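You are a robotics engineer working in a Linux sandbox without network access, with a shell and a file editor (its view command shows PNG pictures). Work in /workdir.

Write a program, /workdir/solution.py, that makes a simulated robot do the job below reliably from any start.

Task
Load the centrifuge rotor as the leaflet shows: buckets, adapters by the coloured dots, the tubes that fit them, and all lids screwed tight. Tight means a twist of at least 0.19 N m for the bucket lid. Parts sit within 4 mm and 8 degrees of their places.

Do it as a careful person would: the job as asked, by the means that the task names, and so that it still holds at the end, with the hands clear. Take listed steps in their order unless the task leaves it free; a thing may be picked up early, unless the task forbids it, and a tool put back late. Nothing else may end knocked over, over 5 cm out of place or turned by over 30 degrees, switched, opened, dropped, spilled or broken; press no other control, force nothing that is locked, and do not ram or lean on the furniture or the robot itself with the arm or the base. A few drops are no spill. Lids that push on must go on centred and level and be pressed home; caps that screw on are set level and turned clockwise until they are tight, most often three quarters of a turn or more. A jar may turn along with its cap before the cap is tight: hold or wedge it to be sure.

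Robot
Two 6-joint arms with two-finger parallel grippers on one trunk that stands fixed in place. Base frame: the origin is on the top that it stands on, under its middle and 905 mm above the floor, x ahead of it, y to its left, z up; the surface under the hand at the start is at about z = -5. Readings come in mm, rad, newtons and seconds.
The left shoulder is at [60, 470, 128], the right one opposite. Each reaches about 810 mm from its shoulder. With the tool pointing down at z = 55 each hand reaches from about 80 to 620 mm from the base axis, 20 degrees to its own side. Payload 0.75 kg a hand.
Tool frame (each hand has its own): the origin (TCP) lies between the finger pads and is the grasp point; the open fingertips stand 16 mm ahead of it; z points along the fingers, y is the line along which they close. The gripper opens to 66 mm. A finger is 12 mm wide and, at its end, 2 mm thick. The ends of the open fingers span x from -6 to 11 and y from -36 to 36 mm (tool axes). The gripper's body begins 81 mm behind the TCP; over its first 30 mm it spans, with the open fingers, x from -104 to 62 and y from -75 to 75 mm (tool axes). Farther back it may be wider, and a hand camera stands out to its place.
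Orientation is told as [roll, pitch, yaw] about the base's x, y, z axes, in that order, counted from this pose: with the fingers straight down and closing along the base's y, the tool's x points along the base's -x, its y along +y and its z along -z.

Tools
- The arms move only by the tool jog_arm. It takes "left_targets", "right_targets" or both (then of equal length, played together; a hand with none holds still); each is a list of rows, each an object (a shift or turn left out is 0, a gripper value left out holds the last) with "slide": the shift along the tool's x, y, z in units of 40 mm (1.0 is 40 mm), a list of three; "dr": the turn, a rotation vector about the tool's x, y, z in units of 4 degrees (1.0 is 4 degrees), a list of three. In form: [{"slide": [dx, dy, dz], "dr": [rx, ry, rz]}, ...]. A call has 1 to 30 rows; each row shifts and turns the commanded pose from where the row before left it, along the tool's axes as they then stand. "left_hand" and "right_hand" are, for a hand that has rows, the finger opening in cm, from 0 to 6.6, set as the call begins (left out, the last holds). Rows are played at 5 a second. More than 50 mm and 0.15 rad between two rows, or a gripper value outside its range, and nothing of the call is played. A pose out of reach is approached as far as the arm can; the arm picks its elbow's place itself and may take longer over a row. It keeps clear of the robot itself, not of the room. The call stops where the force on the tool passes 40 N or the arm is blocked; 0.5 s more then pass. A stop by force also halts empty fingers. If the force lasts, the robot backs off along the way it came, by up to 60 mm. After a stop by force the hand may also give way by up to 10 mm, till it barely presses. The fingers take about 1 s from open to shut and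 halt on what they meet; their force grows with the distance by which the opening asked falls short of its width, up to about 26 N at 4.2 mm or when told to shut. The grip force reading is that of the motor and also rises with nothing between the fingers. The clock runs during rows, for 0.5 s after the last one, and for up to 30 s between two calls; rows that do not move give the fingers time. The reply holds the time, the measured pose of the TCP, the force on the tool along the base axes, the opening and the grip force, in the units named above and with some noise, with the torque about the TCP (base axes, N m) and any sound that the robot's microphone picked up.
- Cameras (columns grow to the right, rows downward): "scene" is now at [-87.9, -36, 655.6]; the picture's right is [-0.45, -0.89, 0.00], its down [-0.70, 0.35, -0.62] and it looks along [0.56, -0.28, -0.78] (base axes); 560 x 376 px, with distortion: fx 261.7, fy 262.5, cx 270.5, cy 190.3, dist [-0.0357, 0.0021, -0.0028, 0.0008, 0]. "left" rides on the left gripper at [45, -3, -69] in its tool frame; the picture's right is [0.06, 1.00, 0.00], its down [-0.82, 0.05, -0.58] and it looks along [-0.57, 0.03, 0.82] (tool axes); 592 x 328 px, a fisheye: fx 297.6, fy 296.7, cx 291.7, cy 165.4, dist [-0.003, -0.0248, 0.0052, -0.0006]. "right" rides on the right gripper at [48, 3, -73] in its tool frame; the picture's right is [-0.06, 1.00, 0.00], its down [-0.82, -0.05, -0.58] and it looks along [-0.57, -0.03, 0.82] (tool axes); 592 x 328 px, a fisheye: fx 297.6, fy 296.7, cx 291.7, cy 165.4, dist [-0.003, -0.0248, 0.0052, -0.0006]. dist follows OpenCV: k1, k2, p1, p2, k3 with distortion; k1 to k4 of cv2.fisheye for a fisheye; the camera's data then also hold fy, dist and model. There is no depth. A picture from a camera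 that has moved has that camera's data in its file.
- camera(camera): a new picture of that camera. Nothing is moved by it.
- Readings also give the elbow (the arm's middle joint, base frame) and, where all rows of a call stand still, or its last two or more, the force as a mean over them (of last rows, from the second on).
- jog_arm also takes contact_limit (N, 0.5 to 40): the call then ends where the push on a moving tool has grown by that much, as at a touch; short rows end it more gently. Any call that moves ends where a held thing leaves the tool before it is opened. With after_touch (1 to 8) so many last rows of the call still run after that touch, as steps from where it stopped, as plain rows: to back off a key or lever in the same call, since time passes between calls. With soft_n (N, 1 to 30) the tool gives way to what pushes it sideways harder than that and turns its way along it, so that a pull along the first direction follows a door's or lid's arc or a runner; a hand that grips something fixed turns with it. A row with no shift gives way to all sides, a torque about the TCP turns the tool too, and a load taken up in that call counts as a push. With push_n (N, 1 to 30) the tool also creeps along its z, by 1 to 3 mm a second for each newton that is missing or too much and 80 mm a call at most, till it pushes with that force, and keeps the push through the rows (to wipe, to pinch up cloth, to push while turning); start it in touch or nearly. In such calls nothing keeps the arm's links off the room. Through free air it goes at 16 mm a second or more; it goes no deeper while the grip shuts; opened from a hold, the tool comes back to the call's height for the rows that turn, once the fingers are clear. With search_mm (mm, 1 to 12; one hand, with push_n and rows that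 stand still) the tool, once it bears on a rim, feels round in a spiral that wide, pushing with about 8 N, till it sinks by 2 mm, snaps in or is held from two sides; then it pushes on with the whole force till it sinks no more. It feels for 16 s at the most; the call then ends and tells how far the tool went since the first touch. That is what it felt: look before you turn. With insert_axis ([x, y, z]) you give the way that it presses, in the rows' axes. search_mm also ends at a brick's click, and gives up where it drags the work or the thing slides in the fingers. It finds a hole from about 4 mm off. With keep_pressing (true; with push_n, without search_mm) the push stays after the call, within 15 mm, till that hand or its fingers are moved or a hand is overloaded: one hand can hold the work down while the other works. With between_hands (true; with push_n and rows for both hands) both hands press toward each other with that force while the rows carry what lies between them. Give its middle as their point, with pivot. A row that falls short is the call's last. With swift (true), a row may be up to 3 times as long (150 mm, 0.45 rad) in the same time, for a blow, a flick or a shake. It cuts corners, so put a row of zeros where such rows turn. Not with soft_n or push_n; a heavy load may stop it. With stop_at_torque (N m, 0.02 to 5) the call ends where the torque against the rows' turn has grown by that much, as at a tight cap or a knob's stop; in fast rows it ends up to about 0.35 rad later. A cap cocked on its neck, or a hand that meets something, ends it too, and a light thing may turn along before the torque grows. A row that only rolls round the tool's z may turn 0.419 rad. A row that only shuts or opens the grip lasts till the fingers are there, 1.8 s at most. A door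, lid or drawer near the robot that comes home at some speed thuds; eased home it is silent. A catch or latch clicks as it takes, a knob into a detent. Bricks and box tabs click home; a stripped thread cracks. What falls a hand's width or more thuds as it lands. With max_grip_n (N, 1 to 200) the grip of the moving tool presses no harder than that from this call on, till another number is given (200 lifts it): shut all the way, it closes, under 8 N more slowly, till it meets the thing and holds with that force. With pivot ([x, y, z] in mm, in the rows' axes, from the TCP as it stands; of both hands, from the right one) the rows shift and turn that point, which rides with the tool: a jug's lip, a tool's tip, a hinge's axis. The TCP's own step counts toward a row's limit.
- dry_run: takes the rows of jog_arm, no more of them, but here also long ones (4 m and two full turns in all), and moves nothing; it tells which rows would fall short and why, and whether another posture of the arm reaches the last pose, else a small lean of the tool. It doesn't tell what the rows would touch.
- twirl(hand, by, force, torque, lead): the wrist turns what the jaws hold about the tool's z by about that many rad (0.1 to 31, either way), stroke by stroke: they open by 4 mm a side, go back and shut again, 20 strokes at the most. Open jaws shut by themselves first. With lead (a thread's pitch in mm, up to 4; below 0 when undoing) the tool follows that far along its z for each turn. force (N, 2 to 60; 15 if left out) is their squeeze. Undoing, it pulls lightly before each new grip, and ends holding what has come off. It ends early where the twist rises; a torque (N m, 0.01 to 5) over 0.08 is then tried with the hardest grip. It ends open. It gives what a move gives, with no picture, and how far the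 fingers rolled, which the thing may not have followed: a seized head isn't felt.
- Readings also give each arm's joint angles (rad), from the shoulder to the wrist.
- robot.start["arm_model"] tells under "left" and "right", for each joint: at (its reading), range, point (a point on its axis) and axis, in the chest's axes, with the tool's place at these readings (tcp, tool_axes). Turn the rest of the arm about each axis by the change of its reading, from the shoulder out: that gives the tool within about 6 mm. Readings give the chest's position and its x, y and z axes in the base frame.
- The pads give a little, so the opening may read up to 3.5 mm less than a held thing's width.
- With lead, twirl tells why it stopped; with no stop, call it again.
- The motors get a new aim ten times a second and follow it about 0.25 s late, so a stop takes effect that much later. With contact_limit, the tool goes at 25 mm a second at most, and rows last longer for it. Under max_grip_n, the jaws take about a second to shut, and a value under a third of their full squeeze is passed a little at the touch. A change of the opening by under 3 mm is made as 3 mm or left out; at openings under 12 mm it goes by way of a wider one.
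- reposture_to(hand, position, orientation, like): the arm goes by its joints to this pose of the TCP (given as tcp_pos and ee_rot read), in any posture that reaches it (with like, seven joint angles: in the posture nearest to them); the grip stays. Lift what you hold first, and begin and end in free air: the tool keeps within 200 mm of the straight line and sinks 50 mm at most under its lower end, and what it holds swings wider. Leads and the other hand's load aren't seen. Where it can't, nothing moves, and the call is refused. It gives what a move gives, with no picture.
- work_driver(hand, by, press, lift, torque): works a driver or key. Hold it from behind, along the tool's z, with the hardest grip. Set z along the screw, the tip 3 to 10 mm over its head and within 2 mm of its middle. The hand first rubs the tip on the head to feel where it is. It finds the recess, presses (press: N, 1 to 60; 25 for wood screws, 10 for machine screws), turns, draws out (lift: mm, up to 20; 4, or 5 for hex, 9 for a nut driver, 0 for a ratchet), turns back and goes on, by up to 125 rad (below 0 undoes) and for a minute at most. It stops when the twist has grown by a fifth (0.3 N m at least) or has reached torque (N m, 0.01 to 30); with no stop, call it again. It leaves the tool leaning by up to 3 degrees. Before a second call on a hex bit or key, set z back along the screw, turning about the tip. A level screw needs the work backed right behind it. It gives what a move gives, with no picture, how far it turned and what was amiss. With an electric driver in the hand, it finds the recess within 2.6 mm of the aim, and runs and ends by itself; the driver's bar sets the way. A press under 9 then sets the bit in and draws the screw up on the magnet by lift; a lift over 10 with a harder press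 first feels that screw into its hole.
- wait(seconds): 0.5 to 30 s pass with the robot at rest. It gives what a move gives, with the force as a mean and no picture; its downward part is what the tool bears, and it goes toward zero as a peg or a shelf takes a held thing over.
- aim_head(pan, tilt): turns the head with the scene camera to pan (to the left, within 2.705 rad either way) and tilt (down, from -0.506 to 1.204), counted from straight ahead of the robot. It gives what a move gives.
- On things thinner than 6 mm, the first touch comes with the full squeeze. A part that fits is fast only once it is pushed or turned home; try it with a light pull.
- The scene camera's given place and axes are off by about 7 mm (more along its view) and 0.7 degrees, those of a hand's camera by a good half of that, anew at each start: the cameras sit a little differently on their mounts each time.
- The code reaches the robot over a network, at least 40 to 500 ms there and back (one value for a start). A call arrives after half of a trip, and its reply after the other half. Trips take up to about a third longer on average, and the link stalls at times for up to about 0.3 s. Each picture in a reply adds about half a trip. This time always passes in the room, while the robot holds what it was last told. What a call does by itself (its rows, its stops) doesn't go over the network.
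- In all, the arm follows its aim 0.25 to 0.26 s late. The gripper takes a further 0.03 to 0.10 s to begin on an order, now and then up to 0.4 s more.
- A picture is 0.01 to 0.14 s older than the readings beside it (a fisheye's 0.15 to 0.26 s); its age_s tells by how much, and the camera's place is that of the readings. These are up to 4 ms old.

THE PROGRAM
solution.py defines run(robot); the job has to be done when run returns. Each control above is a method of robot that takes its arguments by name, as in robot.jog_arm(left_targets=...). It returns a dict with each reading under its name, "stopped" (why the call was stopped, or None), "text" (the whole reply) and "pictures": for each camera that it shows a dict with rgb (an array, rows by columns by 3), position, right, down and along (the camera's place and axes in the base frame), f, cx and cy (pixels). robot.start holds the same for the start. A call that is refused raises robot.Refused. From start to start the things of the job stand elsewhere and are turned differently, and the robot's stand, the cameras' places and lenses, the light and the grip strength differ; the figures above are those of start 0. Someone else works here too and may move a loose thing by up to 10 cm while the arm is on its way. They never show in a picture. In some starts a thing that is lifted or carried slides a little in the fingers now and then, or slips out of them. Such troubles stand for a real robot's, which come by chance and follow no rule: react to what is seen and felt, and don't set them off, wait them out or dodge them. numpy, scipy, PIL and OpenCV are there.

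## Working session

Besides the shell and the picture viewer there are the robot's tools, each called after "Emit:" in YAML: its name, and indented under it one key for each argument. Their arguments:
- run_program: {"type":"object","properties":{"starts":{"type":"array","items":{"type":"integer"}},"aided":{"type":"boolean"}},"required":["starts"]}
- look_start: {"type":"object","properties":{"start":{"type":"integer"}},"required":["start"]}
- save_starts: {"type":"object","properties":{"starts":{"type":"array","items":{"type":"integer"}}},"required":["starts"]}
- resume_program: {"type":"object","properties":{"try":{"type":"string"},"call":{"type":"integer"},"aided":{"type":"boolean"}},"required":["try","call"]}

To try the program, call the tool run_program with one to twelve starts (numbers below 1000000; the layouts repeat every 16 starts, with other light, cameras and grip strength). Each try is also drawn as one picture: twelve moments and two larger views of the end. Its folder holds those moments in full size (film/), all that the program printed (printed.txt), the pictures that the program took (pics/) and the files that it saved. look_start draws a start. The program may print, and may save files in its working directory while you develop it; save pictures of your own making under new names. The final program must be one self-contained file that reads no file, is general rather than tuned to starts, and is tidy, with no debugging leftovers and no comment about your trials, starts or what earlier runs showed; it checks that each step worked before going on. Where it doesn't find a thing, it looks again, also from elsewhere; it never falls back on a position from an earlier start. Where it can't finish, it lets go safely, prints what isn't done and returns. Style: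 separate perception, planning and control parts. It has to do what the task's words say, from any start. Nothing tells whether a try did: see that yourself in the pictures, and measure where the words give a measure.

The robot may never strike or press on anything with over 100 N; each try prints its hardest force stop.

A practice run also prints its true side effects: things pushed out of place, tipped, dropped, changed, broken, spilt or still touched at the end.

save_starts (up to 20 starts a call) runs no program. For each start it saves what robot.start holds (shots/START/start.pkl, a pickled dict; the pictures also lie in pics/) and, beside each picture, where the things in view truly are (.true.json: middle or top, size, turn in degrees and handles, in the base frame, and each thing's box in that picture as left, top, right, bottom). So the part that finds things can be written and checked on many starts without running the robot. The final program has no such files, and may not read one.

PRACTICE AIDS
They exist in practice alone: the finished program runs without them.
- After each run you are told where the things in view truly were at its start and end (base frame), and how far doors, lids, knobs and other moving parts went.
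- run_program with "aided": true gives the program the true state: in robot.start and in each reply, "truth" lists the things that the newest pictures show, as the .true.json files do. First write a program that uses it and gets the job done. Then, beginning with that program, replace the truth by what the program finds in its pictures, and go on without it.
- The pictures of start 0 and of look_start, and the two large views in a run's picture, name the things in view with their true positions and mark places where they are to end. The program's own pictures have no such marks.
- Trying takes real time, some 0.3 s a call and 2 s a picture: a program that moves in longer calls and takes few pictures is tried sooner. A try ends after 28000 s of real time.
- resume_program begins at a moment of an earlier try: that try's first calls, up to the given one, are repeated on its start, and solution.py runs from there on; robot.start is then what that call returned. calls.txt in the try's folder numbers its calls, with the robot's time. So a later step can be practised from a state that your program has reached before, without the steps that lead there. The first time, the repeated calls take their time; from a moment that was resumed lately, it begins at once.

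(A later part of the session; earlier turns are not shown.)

Emit:
run_program:
  starts: [2000,2001,2002,2003,2004,2005,2006,2007,2008,2010,2011,2012]
  aided: false

```text
start 2000: the program ran to its end; ended at 1273 s after 549 calls; force stops 0; side effects: none; picture: runs/037_start2000/film.png
truly, at the start (base frame, mm): rotor bucket middle [300.0, -81.0, 40.0], turned 5.0 degrees; tube adapter middle [268.0, -420.0, 46.0], turned -85.0 degrees; wide culture tube middle [249.0, -592.0, 62.0], turned -85.0 degrees; rotor bucket middle [292.0, 19.0, 40.0], turned 5.0 degrees; tube adapter middle [358.0, -412.0, 46.0], turned -85.0 degrees; slim culture tube middle [311.0, -587.0, 62.0], turned -85.0 degrees; rotor bucket middle [390.0, -74.0, 40.0], turned 5.0 degrees; tube adapter middle [364.0, -492.0, 46.0], turned -85.0 degrees; wide culture tube middle [434.0, -577.0, 62.0], turned -85.0 degrees; rotor bucket middle [382.0, 26.0, 40.0], turned 5.0 degrees; tube adapter middle [274.0, -499.0, 46.0], turned -85.0 degrees; slim culture tube middle [372.0, -582.0, 62.0], turned -85.0 degrees; bucket lid middle [211.0, -88.0, 32.0], turned -85.0 degrees; bucket lid middle [203.0, 7.0, 32.0], turned -85.0 degrees; bucket lid middle [240.0, 105.0, 32.0], turned -85.0 degrees; bucket lid middle [330.0, 112.0, 32.0], turned -85.0 degrees
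truly, at the end (base frame, mm): rotor bucket middle [271.0, -301.0, 52.0], turned 49.0 degrees; tube adapter middle [368.0, -292.0, 62.0], turned -67.0 degrees; wide culture tube middle [368.0, -292.0, 80.0], turned -21.0 degrees; rotor bucket middle [359.0, -197.0, 52.0], turned 48.0 degrees; tube adapter middle [271.0, -301.0, 62.0], turned -66.0 degrees; slim culture tube middle [359.0, -197.0, 80.0], turned -29.0 degrees; rotor bucket middle [368.0, -292.0, 52.0], turned -41.0 degrees; tube adapter middle [264.0, -204.0, 62.0], turned -36.0 degrees; wide culture tube middle [264.0, -204.0, 80.0], turned 8.0 degrees; rotor bucket middle [264.0, -205.0, 52.0], turned -41.0 degrees; tube adapter middle [358.0, -197.0, 62.0], turned -38.0 degrees; slim culture tube middle [271.0, -301.0, 80.0], turned -40.0 degrees; bucket lid middle [359.0, -197.0, 113.0], turned 148.0 degrees; bucket lid middle [368.0, -292.0, 113.0], turned 140.0 degrees; bucket lid middle [264.0, -205.0, 113.0], turned 140.0 degrees; bucket lid middle [271.0, -301.0, 113.0], turned 137.0 degrees
The rotor is loaded and all four lids are tight.

start 2001: the program ran to its end; ended at 1382 s after 612 calls; force stops 0; side effects: none; picture: runs/037_start2001/film.png
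truly, at the start (base frame, mm): rotor bucket middle [293.0, -26.0, 36.0], turned 8.0 degrees; tube adapter middle [282.0, -367.0, 42.0], turned -82.0 degrees; wide culture tube middle [273.0, -539.0, 58.0], turned -82.0 degrees; rotor bucket middle [279.0, 73.0, 36.0], turned 8.0 degrees; tube adapter middle [371.0, -354.0, 42.0], turned -82.0 degrees; slim culture tube middle [335.0, -531.0, 58.0], turned -82.0 degrees; rotor bucket middle [382.0, -14.0, 36.0], turned 8.0 degrees; tube adapter middle [382.0, -433.0, 42.0], turned -82.0 degrees; wide culture tube middle [458.0, -513.0, 58.0], turned -82.0 degrees; rotor bucket middle [368.0, 85.0, 36.0], turned 8.0 degrees; tube adapter middle [293.0, -446.0, 42.0], turned -82.0 degrees; slim culture tube middle [396.0, -522.0, 58.0], turned -82.0 degrees; bucket lid middle [204.0, -39.0, 28.0], turned -82.0 degrees; bucket lid middle [191.0, 55.0, 28.0], turned -82.0 degrees; bucket lid middle [222.0, 155.0, 28.0], turned -82.0 degrees; bucket lid middle [311.0, 168.0, 28.0], turned -82.0 degrees
truly, at the end (base frame, mm): rotor bucket middle [279.0, -249.0, 48.0], turned 52.0 degrees; tube adapter middle [264.0, -153.0, 58.0], turned -55.0 degrees; wide culture tube middle [265.0, -153.0, 76.0], turned -15.0 degrees; rotor bucket middle [359.0, -140.0, 48.0], turned 52.0 degrees; tube adapter middle [359.0, -140.0, 58.0], turned -44.0 degrees; slim culture tube middle [278.0, -250.0, 76.0], turned -32.0 degrees; rotor bucket middle [264.0, -153.0, 48.0], turned 142.0 degrees; tube adapter middle [373.0, -235.0, 58.0], turned -45.0 degrees; wide culture tube middle [373.0, -235.0, 76.0], turned -1.0 degrees; rotor bucket middle [373.0, -235.0, 48.0], turned -38.0 degrees; tube adapter middle [278.0, -250.0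, 58.0], turned -45.0 degrees; slim culture tube middle [359.0, -140.0, 76.0], turned -14.0 degrees; bucket lid middle [359.0, -140.0, 109.0], turned 156.0 degrees; bucket lid middle [373.0, -235.0, 109.0], turned 159.0 degrees; bucket lid middle [278.0, -249.0, 109.0], turned 141.0 degrees; bucket lid middle [264.0, -153.0, 109.0], turned 137.0 degrees
The rotor is loaded and all four lids are tight.

start 2002: the program ran to its end; ended at 1263 s after 634 calls; force stops 0; side effects: none; picture: runs/037_start2002/film.png
truly, at the start (base frame, mm): rotor bucket middle [330.0, -72.0, 35.0], turned 7.0 degrees; tube adapter middle [312.0, -412.0, 41.0], turned -83.0 degrees; wide culture tube middle [301.0, -585.0, 57.0], turned -83.0 degrees; rotor bucket middle [318.0, 27.0, 35.0], turned 7.0 degrees; tube adapter middle [402.0, -401.0, 41.0], turned -83.0 degrees; slim culture tube middle [362.0, -577.0, 57.0], turned -83.0 degrees; rotor bucket middle [420.0, -61.0, 35.0], turned 7.0 degrees; tube adapter middle [412.0, -480.0, 41.0], turned -83.0 degrees; wide culture tube middle [485.0, -562.0, 57.0], turned -83.0 degrees; rotor bucket middle [407.0, 38.0, 35.0], turned 7.0 degrees; tube adapter middle [322.0, -491.0, 41.0], turned -83.0 degrees; slim culture tube middle [424.0, -569.0, 57.0], turned -83.0 degrees; bucket lid middle [241.0, -83.0, 27.0], turned -83.0 degrees; bucket lid middle [229.0, 11.0, 27.0], turned -83.0 degrees; bucket lid middle [262.0, 111.0, 27.0], turned -83.0 degrees; bucket lid middle [351.0, 122.0, 27.0], turned -83.0 degrees
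truly, at the end (base frame, mm): rotor bucket middle [395.0, -187.0, 47.0], turned 51.0 degrees; tube adapter middle [299.0, -196.0, 57.0], turned -47.0 degrees; wide culture tube middle [407.0, -281.0, 75.0], turned -33.0 degrees; rotor bucket middle [406.0, -281.0, 47.0], turned 141.0 degrees; tube adapter middle [311.0, -294.0, 57.0], turned -62.0 degrees; slim culture tube middle [394.0, -188.0, 75.0], turned -34.0 degrees; rotor bucket middle [311.0, -294.0, 47.0], turned 51.0 degrees; tube adapter middle [406.0, -281.0, 57.0], turned -63.0 degrees; wide culture tube middle [299.0, -197.0, 75.0], turned -7.0 degrees; rotor bucket middle [299.0, -197.0, 47.0], turned -39.0 degrees; tube adapter middle [394.0, -187.0, 57.0], turned -42.0 degrees; slim culture tube middle [311.0, -294.0, 75.0], turned -31.0 degrees; bucket lid middle [299.0, -197.0, 108.0], turned 174.0 degrees; bucket lid middle [311.0, -294.0, 108.0], turned 150.0 degrees; bucket lid middle [406.0, -281.0, 108.0], turned 123.0 degrees; bucket lid middle [395.0, -187.0, 108.0], turned 144.0 degrees
The rotor is loaded and all four lids are tight.

start 2003: the program ran to its end; ended at 1306 s after 545 calls; force stops 0; side effects: none; picture: runs/037_start2003/film.png
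truly, at the start (base frame, mm): rotor bucket middle [311.0, -169.0, 37.0], turned 7.0 degrees; tube adapter middle [294.0, -509.0, 43.0], turned -83.0 degrees; wide culture tube middle [282.0, -682.0, 60.0], turned -83.0 degrees; rotor bucket middle [298.0, -70.0, 37.0], turned 7.0 degrees; tube adapter middle [383.0, -498.0, 43.0], turned -83.0 degrees; slim culture tube middle [344.0, -674.0, 60.0], turned -83.0 degrees; rotor bucket middle [400.0, -158.0, 37.0], turned 7.0 degrees; tube adapter middle [393.0, -577.0, 43.0], turned -83.0 degrees; wide culture tube middle [467.0, -658.0, 60.0], turned -83.0 degrees; rotor bucket middle [388.0, -59.0, 37.0], turned 7.0 degrees; tube adapter middle [304.0, -588.0, 43.0], turned -83.0 degrees; slim culture tube middle [405.0, -666.0, 60.0], turned -83.0 degrees; bucket lid middle [222.0, -180.0, 29.0], turned -83.0 degrees; bucket lid middle [210.0, -86.0, 29.0], turned -83.0 degrees; bucket lid middle [242.0, 14.0, 29.0], turned -83.0 degrees; bucket lid middle [332.0, 25.0, 29.0], turned -83.0 degrees
truly, at the end (base frame, mm): rotor bucket middle [375.0, -284.0, 49.0], turned 51.0 degrees; tube adapter middle [279.0, -294.0, 59.0], turned -33.0 degrees; wide culture tube middle [386.0, -378.0, 78.0], turned -22.0 degrees; rotor bucket middle [279.0, -294.0, 49.0], turned -38.0 degrees; tube adapter middle [375.0, -285.0, 59.0], turned -45.0 degrees; slim culture tube middle [291.0, -391.0, 78.0], turned -30.0 degrees; rotor bucket middle [387.0, -378.0, 49.0], turned -39.0 degrees; tube adapter middle [387.0, -378.0, 59.0], turned -47.0 degrees; wide culture tube middle [278.0, -293.0, 78.0], turned -3.0 degrees; rotor bucket middle [291.0, -391.0, 49.0], turned 52.0 degrees; tube adapter middle [292.0, -391.0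, 59.0], turned -30.0 degrees; slim culture tube middle [375.0, -285.0, 78.0], turned -15.0 degrees; bucket lid middle [291.0, -391.0, 110.0], turned 142.0 degrees; bucket lid middle [387.0, -378.0, 110.0], turned 129.0 degrees; bucket lid middle [375.0, -284.0, 110.0], turned 170.0 degrees; bucket lid middle [279.0, -294.0, 110.0], turned 174.0 degrees
The rotor is loaded and all four lids are tight.

start 2004: the program ran to its end; ended at 1056 s after 529 calls; force stops 0; side effects: none; picture: runs/037_start2004/film.png
truly, at the start (base frame, mm): rotor bucket middle [314.0, -111.0, 42.0], turned 11.0 degrees; tube adapter middle [322.0, -451.0, 48.0], turned -79.0 degrees; wide culture tube middle [323.0, -624.0, 64.0], turned -79.0 degrees; rotor bucket middle [294.0, -13.0, 42.0], turned 11.0 degrees; tube adapter middle [410.0, -433.0, 48.0], turned -79.0 degrees; slim culture tube middle [384.0, -612.0, 64.0], turned -79.0 degrees; rotor bucket middle [402.0, -93.0, 42.0], turned 11.0 degrees; tube adapter middle [426.0, -512.0, 48.0], turned -79.0 degrees; wide culture tube middle [506.0, -587.0, 64.0], turned -79.0 degrees; rotor bucket middle [382.0, 5.0, 42.0], turned 11.0 degrees; tube adapter middle [338.0, -530.0, 48.0], turned -79.0 degrees; slim culture tube middle [445.0, -600.0, 64.0], turned -79.0 degrees; bucket lid middle [226.0, -129.0, 34.0], turned -79.0 degrees; bucket lid middle [207.0, -36.0, 34.0], turned -79.0 degrees; bucket lid middle [232.0, 66.0, 34.0], turned -79.0 degrees; bucket lid middle [320.0, 84.0, 34.0], turned -79.0 degrees
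truly, at the end (base frame, mm): rotor bucket middle [312.0, -333.0, 54.0], turned 56.0 degrees; tube adapter middle [293.0, -238.0, 64.0], turned -38.0 degrees; wide culture tube middle [294.0, -238.0, 82.0], turned -8.0 degrees; rotor bucket middle [388.0, -221.0, 54.0], turned 55.0 degrees; tube adapter middle [312.0, -334.0, 64.0], turned -53.0 degrees; slim culture tube middle [311.0, -334.0, 82.0], turned -23.0 degrees; rotor bucket middle [407.0, -313.0, 54.0], turned -35.0 degrees; tube adapter middle [407.0, -314.0, 64.0], turned -53.0 degrees; wide culture tube middle [406.0, -314.0, 82.0], turned -7.0 degrees; rotor bucket middle [293.0, -238.0, 54.0], turned -35.0 degrees; tube adapter middle [388.0, -221.0, 64.0], turned -21.0 degrees; slim culture tube middle [388.0, -221.0, 82.0], turned -26.0 degrees; bucket lid middle [407.0, -313.0, 115.0], turned 166.0 degrees; bucket lid middle [388.0, -221.0, 115.0], turned 146.0 degrees; bucket lid middle [312.0, -333.0, 115.0], turned 147.0 degrees; bucket lid middle [293.0, -238.0, 115.0], turned 165.0 degrees
The rotor is loaded and all four lids are tight.

start 2005: the program ran to its end; ended at 1247 s after 642 calls; force stops 0; side effects: none; picture: runs/037_start2005/film.png
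truly, at the start (base frame, mm): rotor bucket middle [317.0, 118.0, 41.0], turned 4.0 degrees; tube adapter middle [282.0, -221.0, 47.0], turned -86.0 degrees; wide culture tube middle [262.0, -393.0, 64.0], turned -86.0 degrees; rotor bucket middle [309.0, 218.0, 41.0], turned 4.0 degrees; tube adapter middle [372.0, -214.0, 47.0], turned -86.0 degrees; slim culture tube middle [324.0, -388.0, 64.0], turned -86.0 degrees; rotor bucket middle [407.0, 125.0, 41.0], turned 4.0 degrees; tube adapter middle [378.0, -294.0, 47.0], turned -86.0 degrees; wide culture tube middle [448.0, -379.0, 64.0], turned -86.0 degrees; rotor bucket middle [399.0, 224.0, 41.0], turned 4.0 degrees; tube adapter middle [288.0, -301.0, 47.0], turned -86.0 degrees; slim culture tube middle [386.0, -383.0, 64.0], turned -86.0 degrees; bucket lid middle [227.0, 111.0, 33.0], turned -86.0 degrees; bucket lid middle [220.0, 206.0, 33.0], turned -86.0 degrees; bucket lid middle [258.0, 304.0, 33.0], turned -86.0 degrees; bucket lid middle [348.0, 311.0, 33.0], turned -86.0 degrees
truly, at the end (base frame, mm): rotor bucket middle [278.0, -7.0, 53.0], turned -42.0 degrees; tube adapter middle [382.0, -95.0, 63.0], turned -83.0 degrees; wide culture tube middle [383.0, -95.0, 82.0], turned -53.0 degrees; rotor bucket middle [286.0, -103.0, 53.0], turned -131.0 degrees; tube adapter middle [373.0, 1.0, 63.0], turned -83.0 degrees; slim culture tube middle [286.0, -104.0, 82.0], turned -38.0 degrees; rotor bucket middle [383.0, -94.0, 53.0], turned -41.0 degrees; tube adapter middle [278.0, -8.0, 63.0], turned -55.0 degrees; wide culture tube middle [278.0, -7.0, 82.0], turned -38.0 degrees; rotor bucket middle [374.0, 1.0, 53.0], turned -131.0 degrees; tube adapter middle [286.0, -103.0, 63.0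], turned -53.0 degrees; slim culture tube middle [372.0, 1.0, 82.0], turned -52.0 degrees; bucket lid middle [374.0, 1.0, 114.0], turned 123.0 degrees; bucket lid middle [278.0, -7.0, 114.0], turned 46.0 degrees; bucket lid middle [383.0, -94.0, 114.0], turned -164.0 degrees; bucket lid middle [286.0, -103.0, 114.0], turned 0.0 degrees
The rotor is loaded and all four lids are tight.

start 2006: the program ran to its end; ended at 1466 s after 641 calls; force stops 0; side effects: none; picture: runs/037_start2006/film.png
truly, at the start (base frame, mm): rotor bucket middle [329.0, 213.0, 38.0], turned -8.0 degrees; tube adapter middle [224.0, -111.0, 44.0], turned -98.0 degrees; wide culture tube middle [169.0, -275.0, 61.0], turned -98.0 degrees; rotor bucket middle [342.0, 312.0, 38.0], turned -8.0 degrees; tube adapter middle [314.0, -123.0, 44.0], turned -98.0 degrees; slim culture tube middle [230.0, -283.0, 61.0], turned -98.0 degrees; rotor bucket middle [418.0, 201.0, 38.0], turned -8.0 degrees; tube adapter middle [303.0, -202.0, 44.0], turned -98.0 degrees; wide culture tube middle [353.0, -300.0, 61.0], turned -98.0 degrees; rotor bucket middle [431.0, 300.0, 38.0], turned -8.0 degrees; tube adapter middle [214.0, -190.0, 44.0], turned -98.0 degrees; slim culture tube middle [292.0, -292.0, 61.0], turned -98.0 degrees; bucket lid middle [240.0, 225.0, 30.0], turned -98.0 degrees; bucket lid middle [252.0, 319.0, 30.0], turned -98.0 degrees; bucket lid middle [310.0, 407.0, 30.0], turned -98.0 degrees; bucket lid middle [399.0, 395.0, 30.0], turned -98.0 degrees
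truly, at the end (base frame, mm): rotor bucket middle [253.0, 2.0, 50.0], turned 36.0 degrees; tube adapter middle [265.0, 98.0, 60.0], turned -90.0 degrees; wide culture tube middle [347.0, -11.0, 79.0], turned -115.0 degrees; rotor bucket middle [361.0, 84.0, 50.0], turned 36.0 degrees; tube adapter middle [253.0, 2.0, 60.0], turned -93.0 degrees; slim culture tube middle [253.0, 2.0, 79.0], turned -74.0 degrees; rotor bucket middle [265.0, 98.0, 50.0], turned 127.0 degrees; tube adapter middle [347.0, -10.0, 60.0], turned -85.0 degrees; wide culture tube middle [265.0, 99.0, 79.0], turned -65.0 degrees; rotor bucket middle [348.0, -10.0, 50.0], turned -54.0 degrees; tube adapter middle [361.0, 85.0, 60.0], turned 10.0 degrees; slim culture tube middle [360.0, 85.0, 79.0], turned -61.0 degrees; bucket lid middle [361.0, 84.0, 111.0], turned 152.0 degrees; bucket lid middle [253.0, 2.0, 111.0], turned 139.0 degrees; bucket lid middle [348.0, -10.0, 111.0], turned 18.0 degrees; bucket lid middle [265.0, 98.0, 111.0], turned 126.0 degrees
Trying again, because the wide tube has slid to the fingertips.
The rotor is loaded and all four lids are tight.

start 2007: the program ran to its end; ended at 1064 s after 537 calls; force stops 0; side effects: none; picture: runs/037_start2007/film.png
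truly, at the start (base frame, mm): rotor bucket middle [292.0, -83.0, 36.0], turned 4.0 degrees; tube adapter middle [257.0, -422.0, 42.0], turned -86.0 degrees; wide culture tube middle [236.0, -594.0, 58.0], turned -86.0 degrees; rotor bucket middle [284.0, 17.0, 36.0], turned 4.0 degrees; tube adapter middle [346.0, -415.0, 42.0], turned -86.0 degrees; slim culture tube middle [298.0, -589.0, 58.0], turned -86.0 degrees; rotor bucket middle [382.0, -77.0, 36.0], turned 4.0 degrees; tube adapter middle [352.0, -495.0, 42.0], turned -86.0 degrees; wide culture tube middle [422.0, -580.0, 58.0], turned -86.0 degrees; rotor bucket middle [374.0, 23.0, 36.0], turned 4.0 degrees; tube adapter middle [262.0, -501.0, 42.0], turned -86.0 degrees; slim culture tube middle [360.0, -585.0, 58.0], turned -86.0 degrees; bucket lid middle [202.0, -90.0, 28.0], turned -86.0 degrees; bucket lid middle [195.0, 5.0, 28.0], turned -86.0 degrees; bucket lid middle [233.0, 103.0, 28.0], turned -86.0 degrees; bucket lid middle [323.0, 110.0, 28.0], turned -86.0 degrees
truly, at the end (base frame, mm): rotor bucket middle [262.0, -304.0, 48.0], turned 48.0 degrees; tube adapter middle [254.0, -206.0, 58.0], turned -51.0 degrees; wide culture tube middle [254.0, -207.0, 76.0], turned -9.0 degrees; rotor bucket middle [349.0, -199.0, 48.0], turned 48.0 degrees; tube adapter middle [349.0, -199.0, 58.0], turned -56.0 degrees; slim culture tube middle [350.0, -199.0, 76.0], turned -8.0 degrees; rotor bucket middle [357.0, -295.0, 48.0], turned -42.0 degrees; tube adapter middle [357.0, -295.0, 58.0], turned -51.0 degrees; wide culture tube middle [358.0, -295.0, 76.0], turned -9.0 degrees; rotor bucket middle [255.0, -206.0, 48.0], turned -41.0 degrees; tube adapter middle [262.0, -304.0,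 58.0], turned -52.0 degrees; slim culture tube middle [262.0, -304.0, 76.0], turned -57.0 degrees; bucket lid middle [349.0, -199.0, 109.0], turned 148.0 degrees; bucket lid middle [357.0, -295.0, 109.0], turned 148.0 degrees; bucket lid middle [262.0, -304.0, 109.0], turned 145.0 degrees; bucket lid middle [255.0, -206.0, 109.0], turned 154.0 degrees
The rotor is loaded and all four lids are tight.

start 2008: the program ran to its end; ended at 1401 s after 660 calls; force stops 0; side effects: none; picture: runs/037_start2008/film.png
truly, at the start (base frame, mm): rotor bucket middle [312.0, 104.0, 36.0], turned 2.0 degrees; tube adapter middle [267.0, -234.0, 42.0], turned -88.0 degrees; wide culture tube middle [241.0, -405.0, 58.0], turned -88.0 degrees; rotor bucket middle [308.0, 204.0, 36.0], turned 2.0 degrees; tube adapter middle [357.0, -230.0, 42.0], turned -88.0 degrees; slim culture tube middle [303.0, -402.0, 58.0], turned -88.0 degrees; rotor bucket middle [402.0, 108.0, 36.0], turned 2.0 degrees; tube adapter middle [360.0, -310.0, 42.0], turned -88.0 degrees; wide culture tube middle [427.0, -397.0, 58.0], turned -88.0 degrees; rotor bucket middle [398.0, 207.0, 36.0], turned 2.0 degrees; tube adapter middle [270.0, -314.0, 42.0], turned -88.0 degrees; slim culture tube middle [365.0, -400.0, 58.0], turned -88.0 degrees; bucket lid middle [222.0, 100.0, 28.0], turned -88.0 degrees; bucket lid middle [218.0, 195.0, 28.0], turned -88.0 degrees; bucket lid middle [259.0, 292.0, 28.0], turned -88.0 degrees; bucket lid middle [349.0, 295.0, 28.0], turned -88.0 degrees
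truly, at the end (base frame, mm): rotor bucket middle [270.0, -20.0, 48.0], turned -43.0 degrees; tube adapter middle [270.0, -21.0, 58.0], turned -74.0 degrees; wide culture tube middle [271.0, -21.0, 76.0], turned -45.0 degrees; rotor bucket middle [274.0, -115.0, 48.0], turned -134.0 degrees; tube adapter middle [274.0, -116.0, 58.0], turned -56.0 degrees; slim culture tube middle [365.0, -14.0, 76.0], turned -43.0 degrees; rotor bucket middle [365.0, -15.0, 48.0], turned -134.0 degrees; tube adapter middle [371.0, -110.0, 58.0], turned -69.0 degrees; wide culture tube middle [371.0, -110.0, 76.0], turned -81.0 degrees; rotor bucket middle [371.0, -111.0, 48.0], turned -43.0 degrees; tube adapter middle [365.0, -14.0, 58.0], turned -54.0 degrees; slim culture tube middle [274.0, -117.0, 76.0], turned -29.0 degrees; bucket lid middle [365.0, -15.0, 109.0], turned 132.0 degrees; bucket lid middle [274.0, -115.0, 109.0], turned 12.0 degrees; bucket lid middle [270.0, -20.0, 109.0], turned 118.0 degrees; bucket lid middle [371.0, -111.0, 109.0], turned -18.0 degrees
Trying again, because the left arm stopped: stopped in row 6 (left hand): the held thing left the tool; the commanded pose is now the measured one.
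The rotor is loaded and all four lids are tight.

start 2010: the program ran to its end; ended at 1288 s after 555 calls; force stops 0; side effects: none; picture: runs/037_start2010/film.png
truly, at the start (base frame, mm): rotor bucket middle [295.0, 200.0, 41.0], turned -9.0 degrees; tube adapter middle [183.0, -122.0, 47.0], turned -99.0 degrees; wide culture tube middle [124.0, -284.0, 63.0], turned -99.0 degrees; rotor bucket middle [311.0, 298.0, 41.0], turned -9.0 degrees; tube adapter middle [272.0, -136.0, 47.0], turned -99.0 degrees; slim culture tube middle [185.0, -294.0, 63.0], turned -99.0 degrees; rotor bucket middle [384.0, 185.0, 41.0], turned -9.0 degrees; tube adapter middle [260.0, -215.0, 47.0], turned -99.0 degrees; wide culture tube middle [308.0, -314.0, 63.0], turned -99.0 degrees; rotor bucket middle [400.0, 284.0, 41.0], turned -9.0 degrees; tube adapter middle [171.0, -201.0, 47.0], turned -99.0 degrees; slim culture tube middle [246.0, -304.0, 63.0], turned -99.0 degrees; bucket lid middle [207.0, 214.0, 33.0], turned -99.0 degrees; bucket lid middle [221.0, 308.0, 33.0], turned -99.0 degrees; bucket lid middle [281.0, 394.0, 33.0], turned -99.0 degrees; bucket lid middle [370.0, 380.0, 33.0], turned -99.0 degrees
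truly, at the end (base frame, mm): rotor bucket middle [310.0, -24.0, 53.0], turned -55.0 degrees; tube adapter middle [229.0, 85.0, 63.0], turned -112.0 degrees; wide culture tube middle [310.0, -24.0, 81.0], turned -79.0 degrees; rotor bucket middle [215.0, -10.0, 53.0], turned 35.0 degrees; tube adapter middle [325.0, 70.0, 63.0], turned -79.0 degrees; slim culture tube middle [216.0, -10.0, 81.0], turned -95.0 degrees; rotor bucket middle [229.0, 86.0, 53.0], turned -55.0 degrees; tube adapter middle [310.0, -24.0, 63.0], turned -79.0 degrees; wide culture tube middle [229.0, 85.0, 81.0], turned -71.0 degrees; rotor bucket middle [325.0, 70.0, 53.0], turned 35.0 degrees; tube adapter middle [215.0, -10.0, 63.0], turned -95.0 degrees; slim culture tube middle [326.0, 71.0, 81.0], turned -79.0 degrees; bucket lid middle [229.0, 86.0, 114.0], turned 155.0 degrees; bucket lid middle [310.0, -24.0, 114.0], turned 94.0 degrees; bucket lid middle [325.0, 70.0, 114.0], turned 137.0 degrees; bucket lid middle [215.0, -10.0, 114.0], turned 126.0 degrees
The rotor is loaded and all four lids are tight.

start 2011: the program ran to its end; ended at 1019 s after 497 calls; force stops 0; side effects: none; picture: runs/037_start2011/film.png
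truly, at the start (base frame, mm): rotor bucket middle [322.0, -113.0, 39.0], turned 0.0 degrees; tube adapter middle [261.0, -448.0, 45.0], turned -90.0 degrees; wide culture tube middle [228.0, -618.0, 61.0], turned -90.0 degrees; rotor bucket middle [322.0, -13.0, 39.0], turned 0.0 degrees; tube adapter middle [351.0, -448.0, 45.0], turned -90.0 degrees; slim culture tube middle [290.0, -618.0, 61.0], turned -90.0 degrees; rotor bucket middle [412.0, -113.0, 39.0], turned 0.0 degrees; tube adapter middle [351.0, -528.0, 45.0], turned -90.0 degrees; wide culture tube middle [414.0, -618.0, 61.0], turned -90.0 degrees; rotor bucket middle [412.0, -13.0, 39.0], turned 0.0 degrees; tube adapter middle [261.0, -528.0, 45.0], turned -90.0 degrees; slim culture tube middle [352.0, -618.0, 61.0], turned -90.0 degrees; bucket lid middle [232.0, -113.0, 31.0], turned -90.0 degrees; bucket lid middle [232.0, -18.0, 31.0], turned -90.0 degrees; bucket lid middle [278.0, 77.0, 31.0], turned -90.0 degrees; bucket lid middle [368.0, 77.0, 31.0], turned -90.0 degrees
truly, at the end (base frame, mm): rotor bucket middle [276.0, -233.0, 51.0], turned -46.0 degrees; tube adapter middle [276.0, -233.0, 61.0], turned -46.0 degrees; wide culture tube middle [372.0, -330.0, 79.0], turned -17.0 degrees; rotor bucket middle [275.0, -330.0, 51.0], turned 44.0 degrees; tube adapter middle [275.0, -331.0, 61.0], turned -61.0 degrees; slim culture tube middle [370.0, -233.0, 79.0], turned -31.0 degrees; rotor bucket middle [371.0, -330.0, 51.0], turned -46.0 degrees; tube adapter middle [371.0, -330.0, 61.0], turned -48.0 degrees; wide culture tube middle [276.0, -232.0, 79.0], turned 0.0 degrees; rotor bucket middle [370.0, -233.0, 51.0], turned 44.0 degrees; tube adapter middle [370.0, -233.0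, 61.0], turned -48.0 degrees; slim culture tube middle [276.0, -331.0, 79.0], turned -31.0 degrees; bucket lid middle [371.0, -330.0, 112.0], turned 143.0 degrees; bucket lid middle [370.0, -233.0, 112.0], turned 144.0 degrees; bucket lid middle [276.0, -233.0, 112.0], turned 153.0 degrees; bucket lid middle [275.0, -330.0, 112.0], turned 112.0 degrees
The rotor is loaded and all four lids are tight.

start 2012: the program ran to its end; ended at 1166 s after 571 calls; force stops 0; side effects: none; picture: runs/037_start2012/film.png
truly, at the start (base frame, mm): rotor bucket middle [302.0, -71.0, 39.0], turned 11.0 degrees; tube adapter middle [304.0, -412.0, 45.0], turned -79.0 degrees; wide culture tube middle [302.0, -585.0, 61.0], turned -79.0 degrees; rotor bucket middle [283.0, 27.0, 39.0], turned 11.0 degrees; tube adapter middle [392.0, -395.0, 45.0], turned -79.0 degrees; slim culture tube middle [363.0, -574.0, 61.0], turned -79.0 degrees; rotor bucket middle [390.0, -55.0, 39.0], turned 11.0 degrees; tube adapter middle [407.0, -474.0, 45.0], turned -79.0 degrees; wide culture tube middle [485.0, -551.0, 61.0], turned -79.0 degrees; rotor bucket middle [372.0, 43.0, 39.0], turned 11.0 degrees; tube adapter middle [318.0, -490.0, 45.0], turned -79.0 degrees; slim culture tube middle [424.0, -562.0, 61.0], turned -79.0 degrees; bucket lid middle [213.0, -88.0, 31.0], turned -79.0 degrees; bucket lid middle [196.0, 6.0, 31.0], turned -79.0 degrees; bucket lid middle [223.0, 107.0, 31.0], turned -79.0 degrees; bucket lid middle [311.0, 124.0, 31.0], turned -79.0 degrees
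truly, at the end (base frame, mm): rotor bucket middle [295.0, -294.0, 51.0], turned 54.0 degrees; tube adapter middle [278.0, -198.0, 61.0], turned -41.0 degrees; wide culture tube middle [391.0, -276.0, 79.0], turned -25.0 degrees; rotor bucket middle [372.0, -182.0, 51.0], turned 54.0 degrees; tube adapter middle [295.0, -294.0, 61.0], turned -54.0 degrees; slim culture tube middle [371.0, -183.0, 79.0], turned -31.0 degrees; rotor bucket middle [278.0, -198.0, 51.0], turned -35.0 degrees; tube adapter middle [391.0, -275.0, 61.0], turned -55.0 degrees; wide culture tube middle [277.0, -199.0, 79.0], turned 8.0 degrees; rotor bucket middle [390.0, -275.0, 51.0], turned -36.0 degrees; tube adapter middle [372.0, -182.0, 61.0], turned -38.0 degrees; slim culture tube middle [295.0, -294.0, 79.0], turned -14.0 degrees; bucket lid middle [278.0, -198.0, 112.0], turned 179.0 degrees; bucket lid middle [295.0, -294.0, 112.0], turned 147.0 degrees; bucket lid middle [372.0, -182.0, 112.0], turned 162.0 degrees; bucket lid middle [390.0, -275.0, 112.0], turned 132.0 degrees
Trying again, because the right arm stopped: stopped in row 5 (right hand): the held thing left the tool; the commanded pose is now the measured one.
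Trying again, because the right arm stopped: stopped in row 5 (right hand): the held thing left the tool; the commanded pose is now the measured one.
The rotor is loaded and all four lids are tight.
```

View /workdir/runs/037_start2012/film.png

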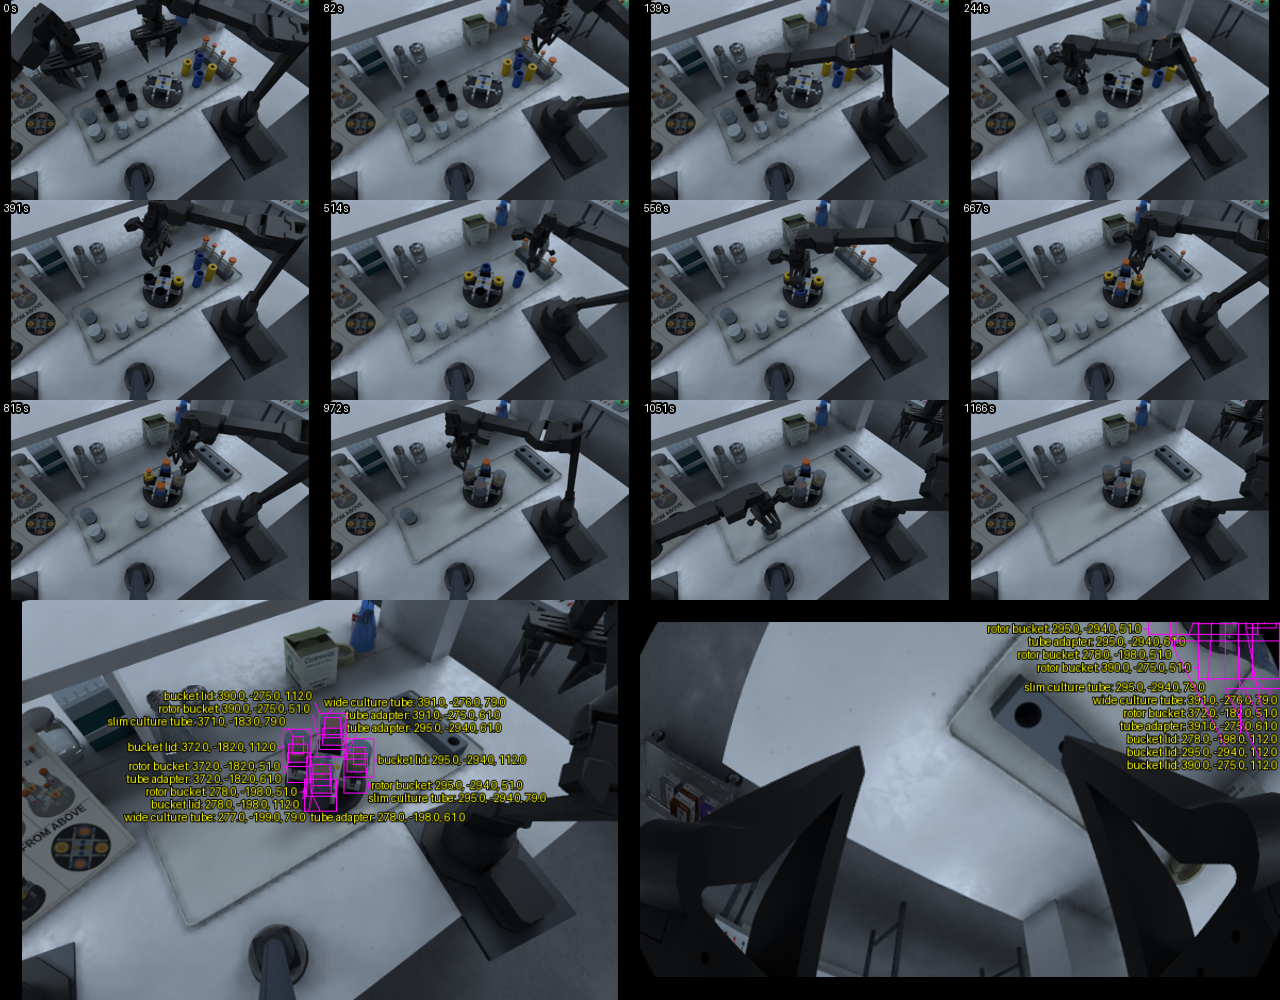

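View /workdir/runs/037_start2008/film.png

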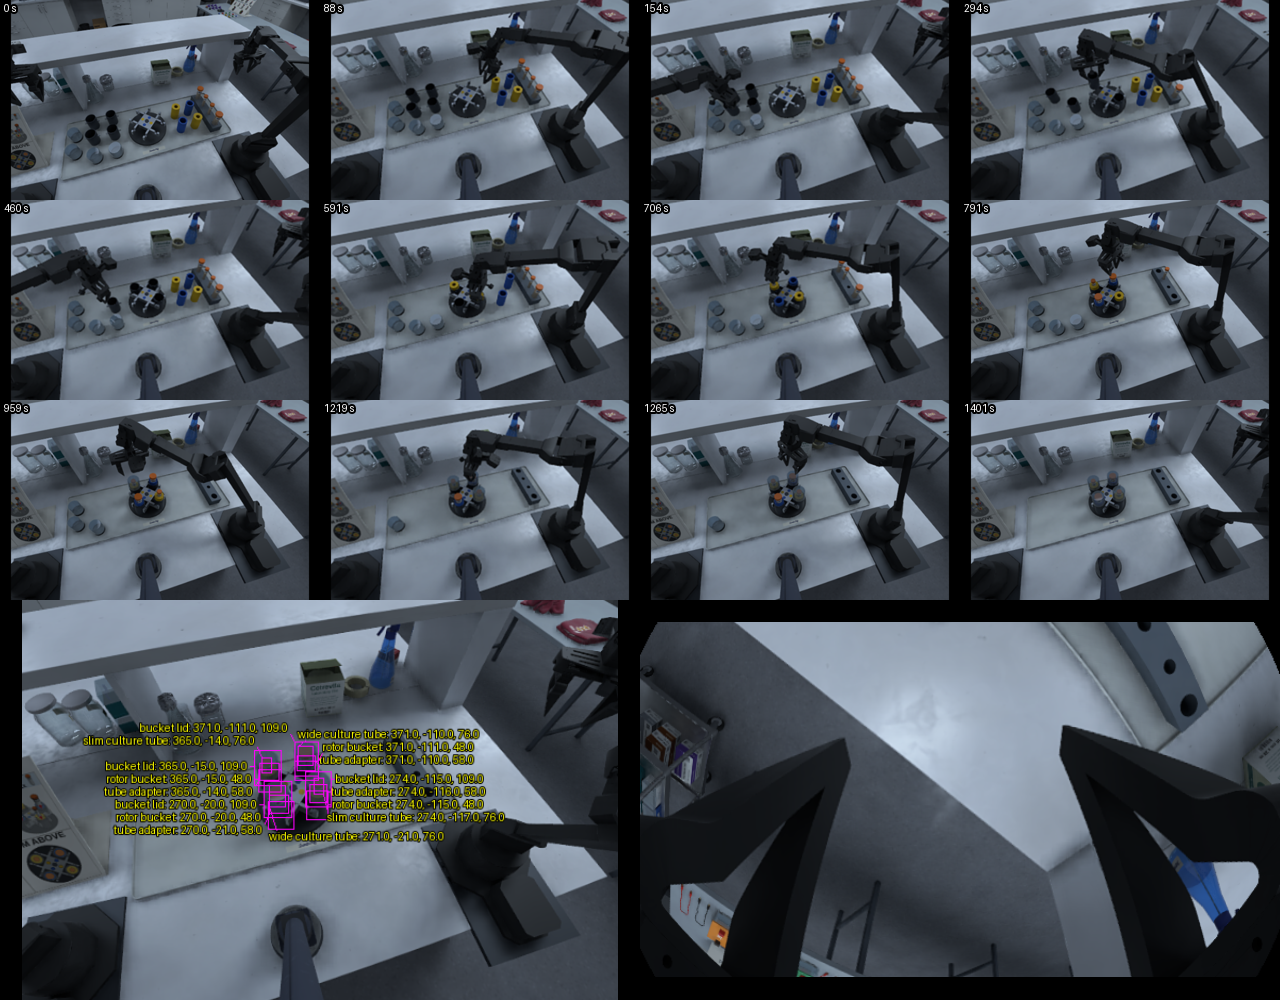

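```bash
cd /workdir; ls runs/037_start2012; grep -n -i "left the tool" runs/037_start2012/calls.txt runs/037_start2008/calls.txt | cut -c1-300; head -5 runs/037_start2012/calls.txt | cut -c1-300
```

```text
calls.txt
film
film.png
pics
printed.txt
solution.py
1 0.1 s camera
2 0.2 s camera
3 4.9 s jog_arm
4 8.2 s jog_arm
5 11.8 s jog_arm
```

```bash
cd /workdir && cp solution.py final_v12.py && cat runs/037_start2012/printed.txt
```

```text
Trying again, because the right arm stopped: stopped in row 5 (right hand): the held thing left the tool; the commanded pose is now the measured one.
Trying again, because the right arm stopped: stopped in row 5 (right hand): the held thing left the tool; the commanded pose is now the measured one.
The rotor is loaded and all four lids are tight.
```

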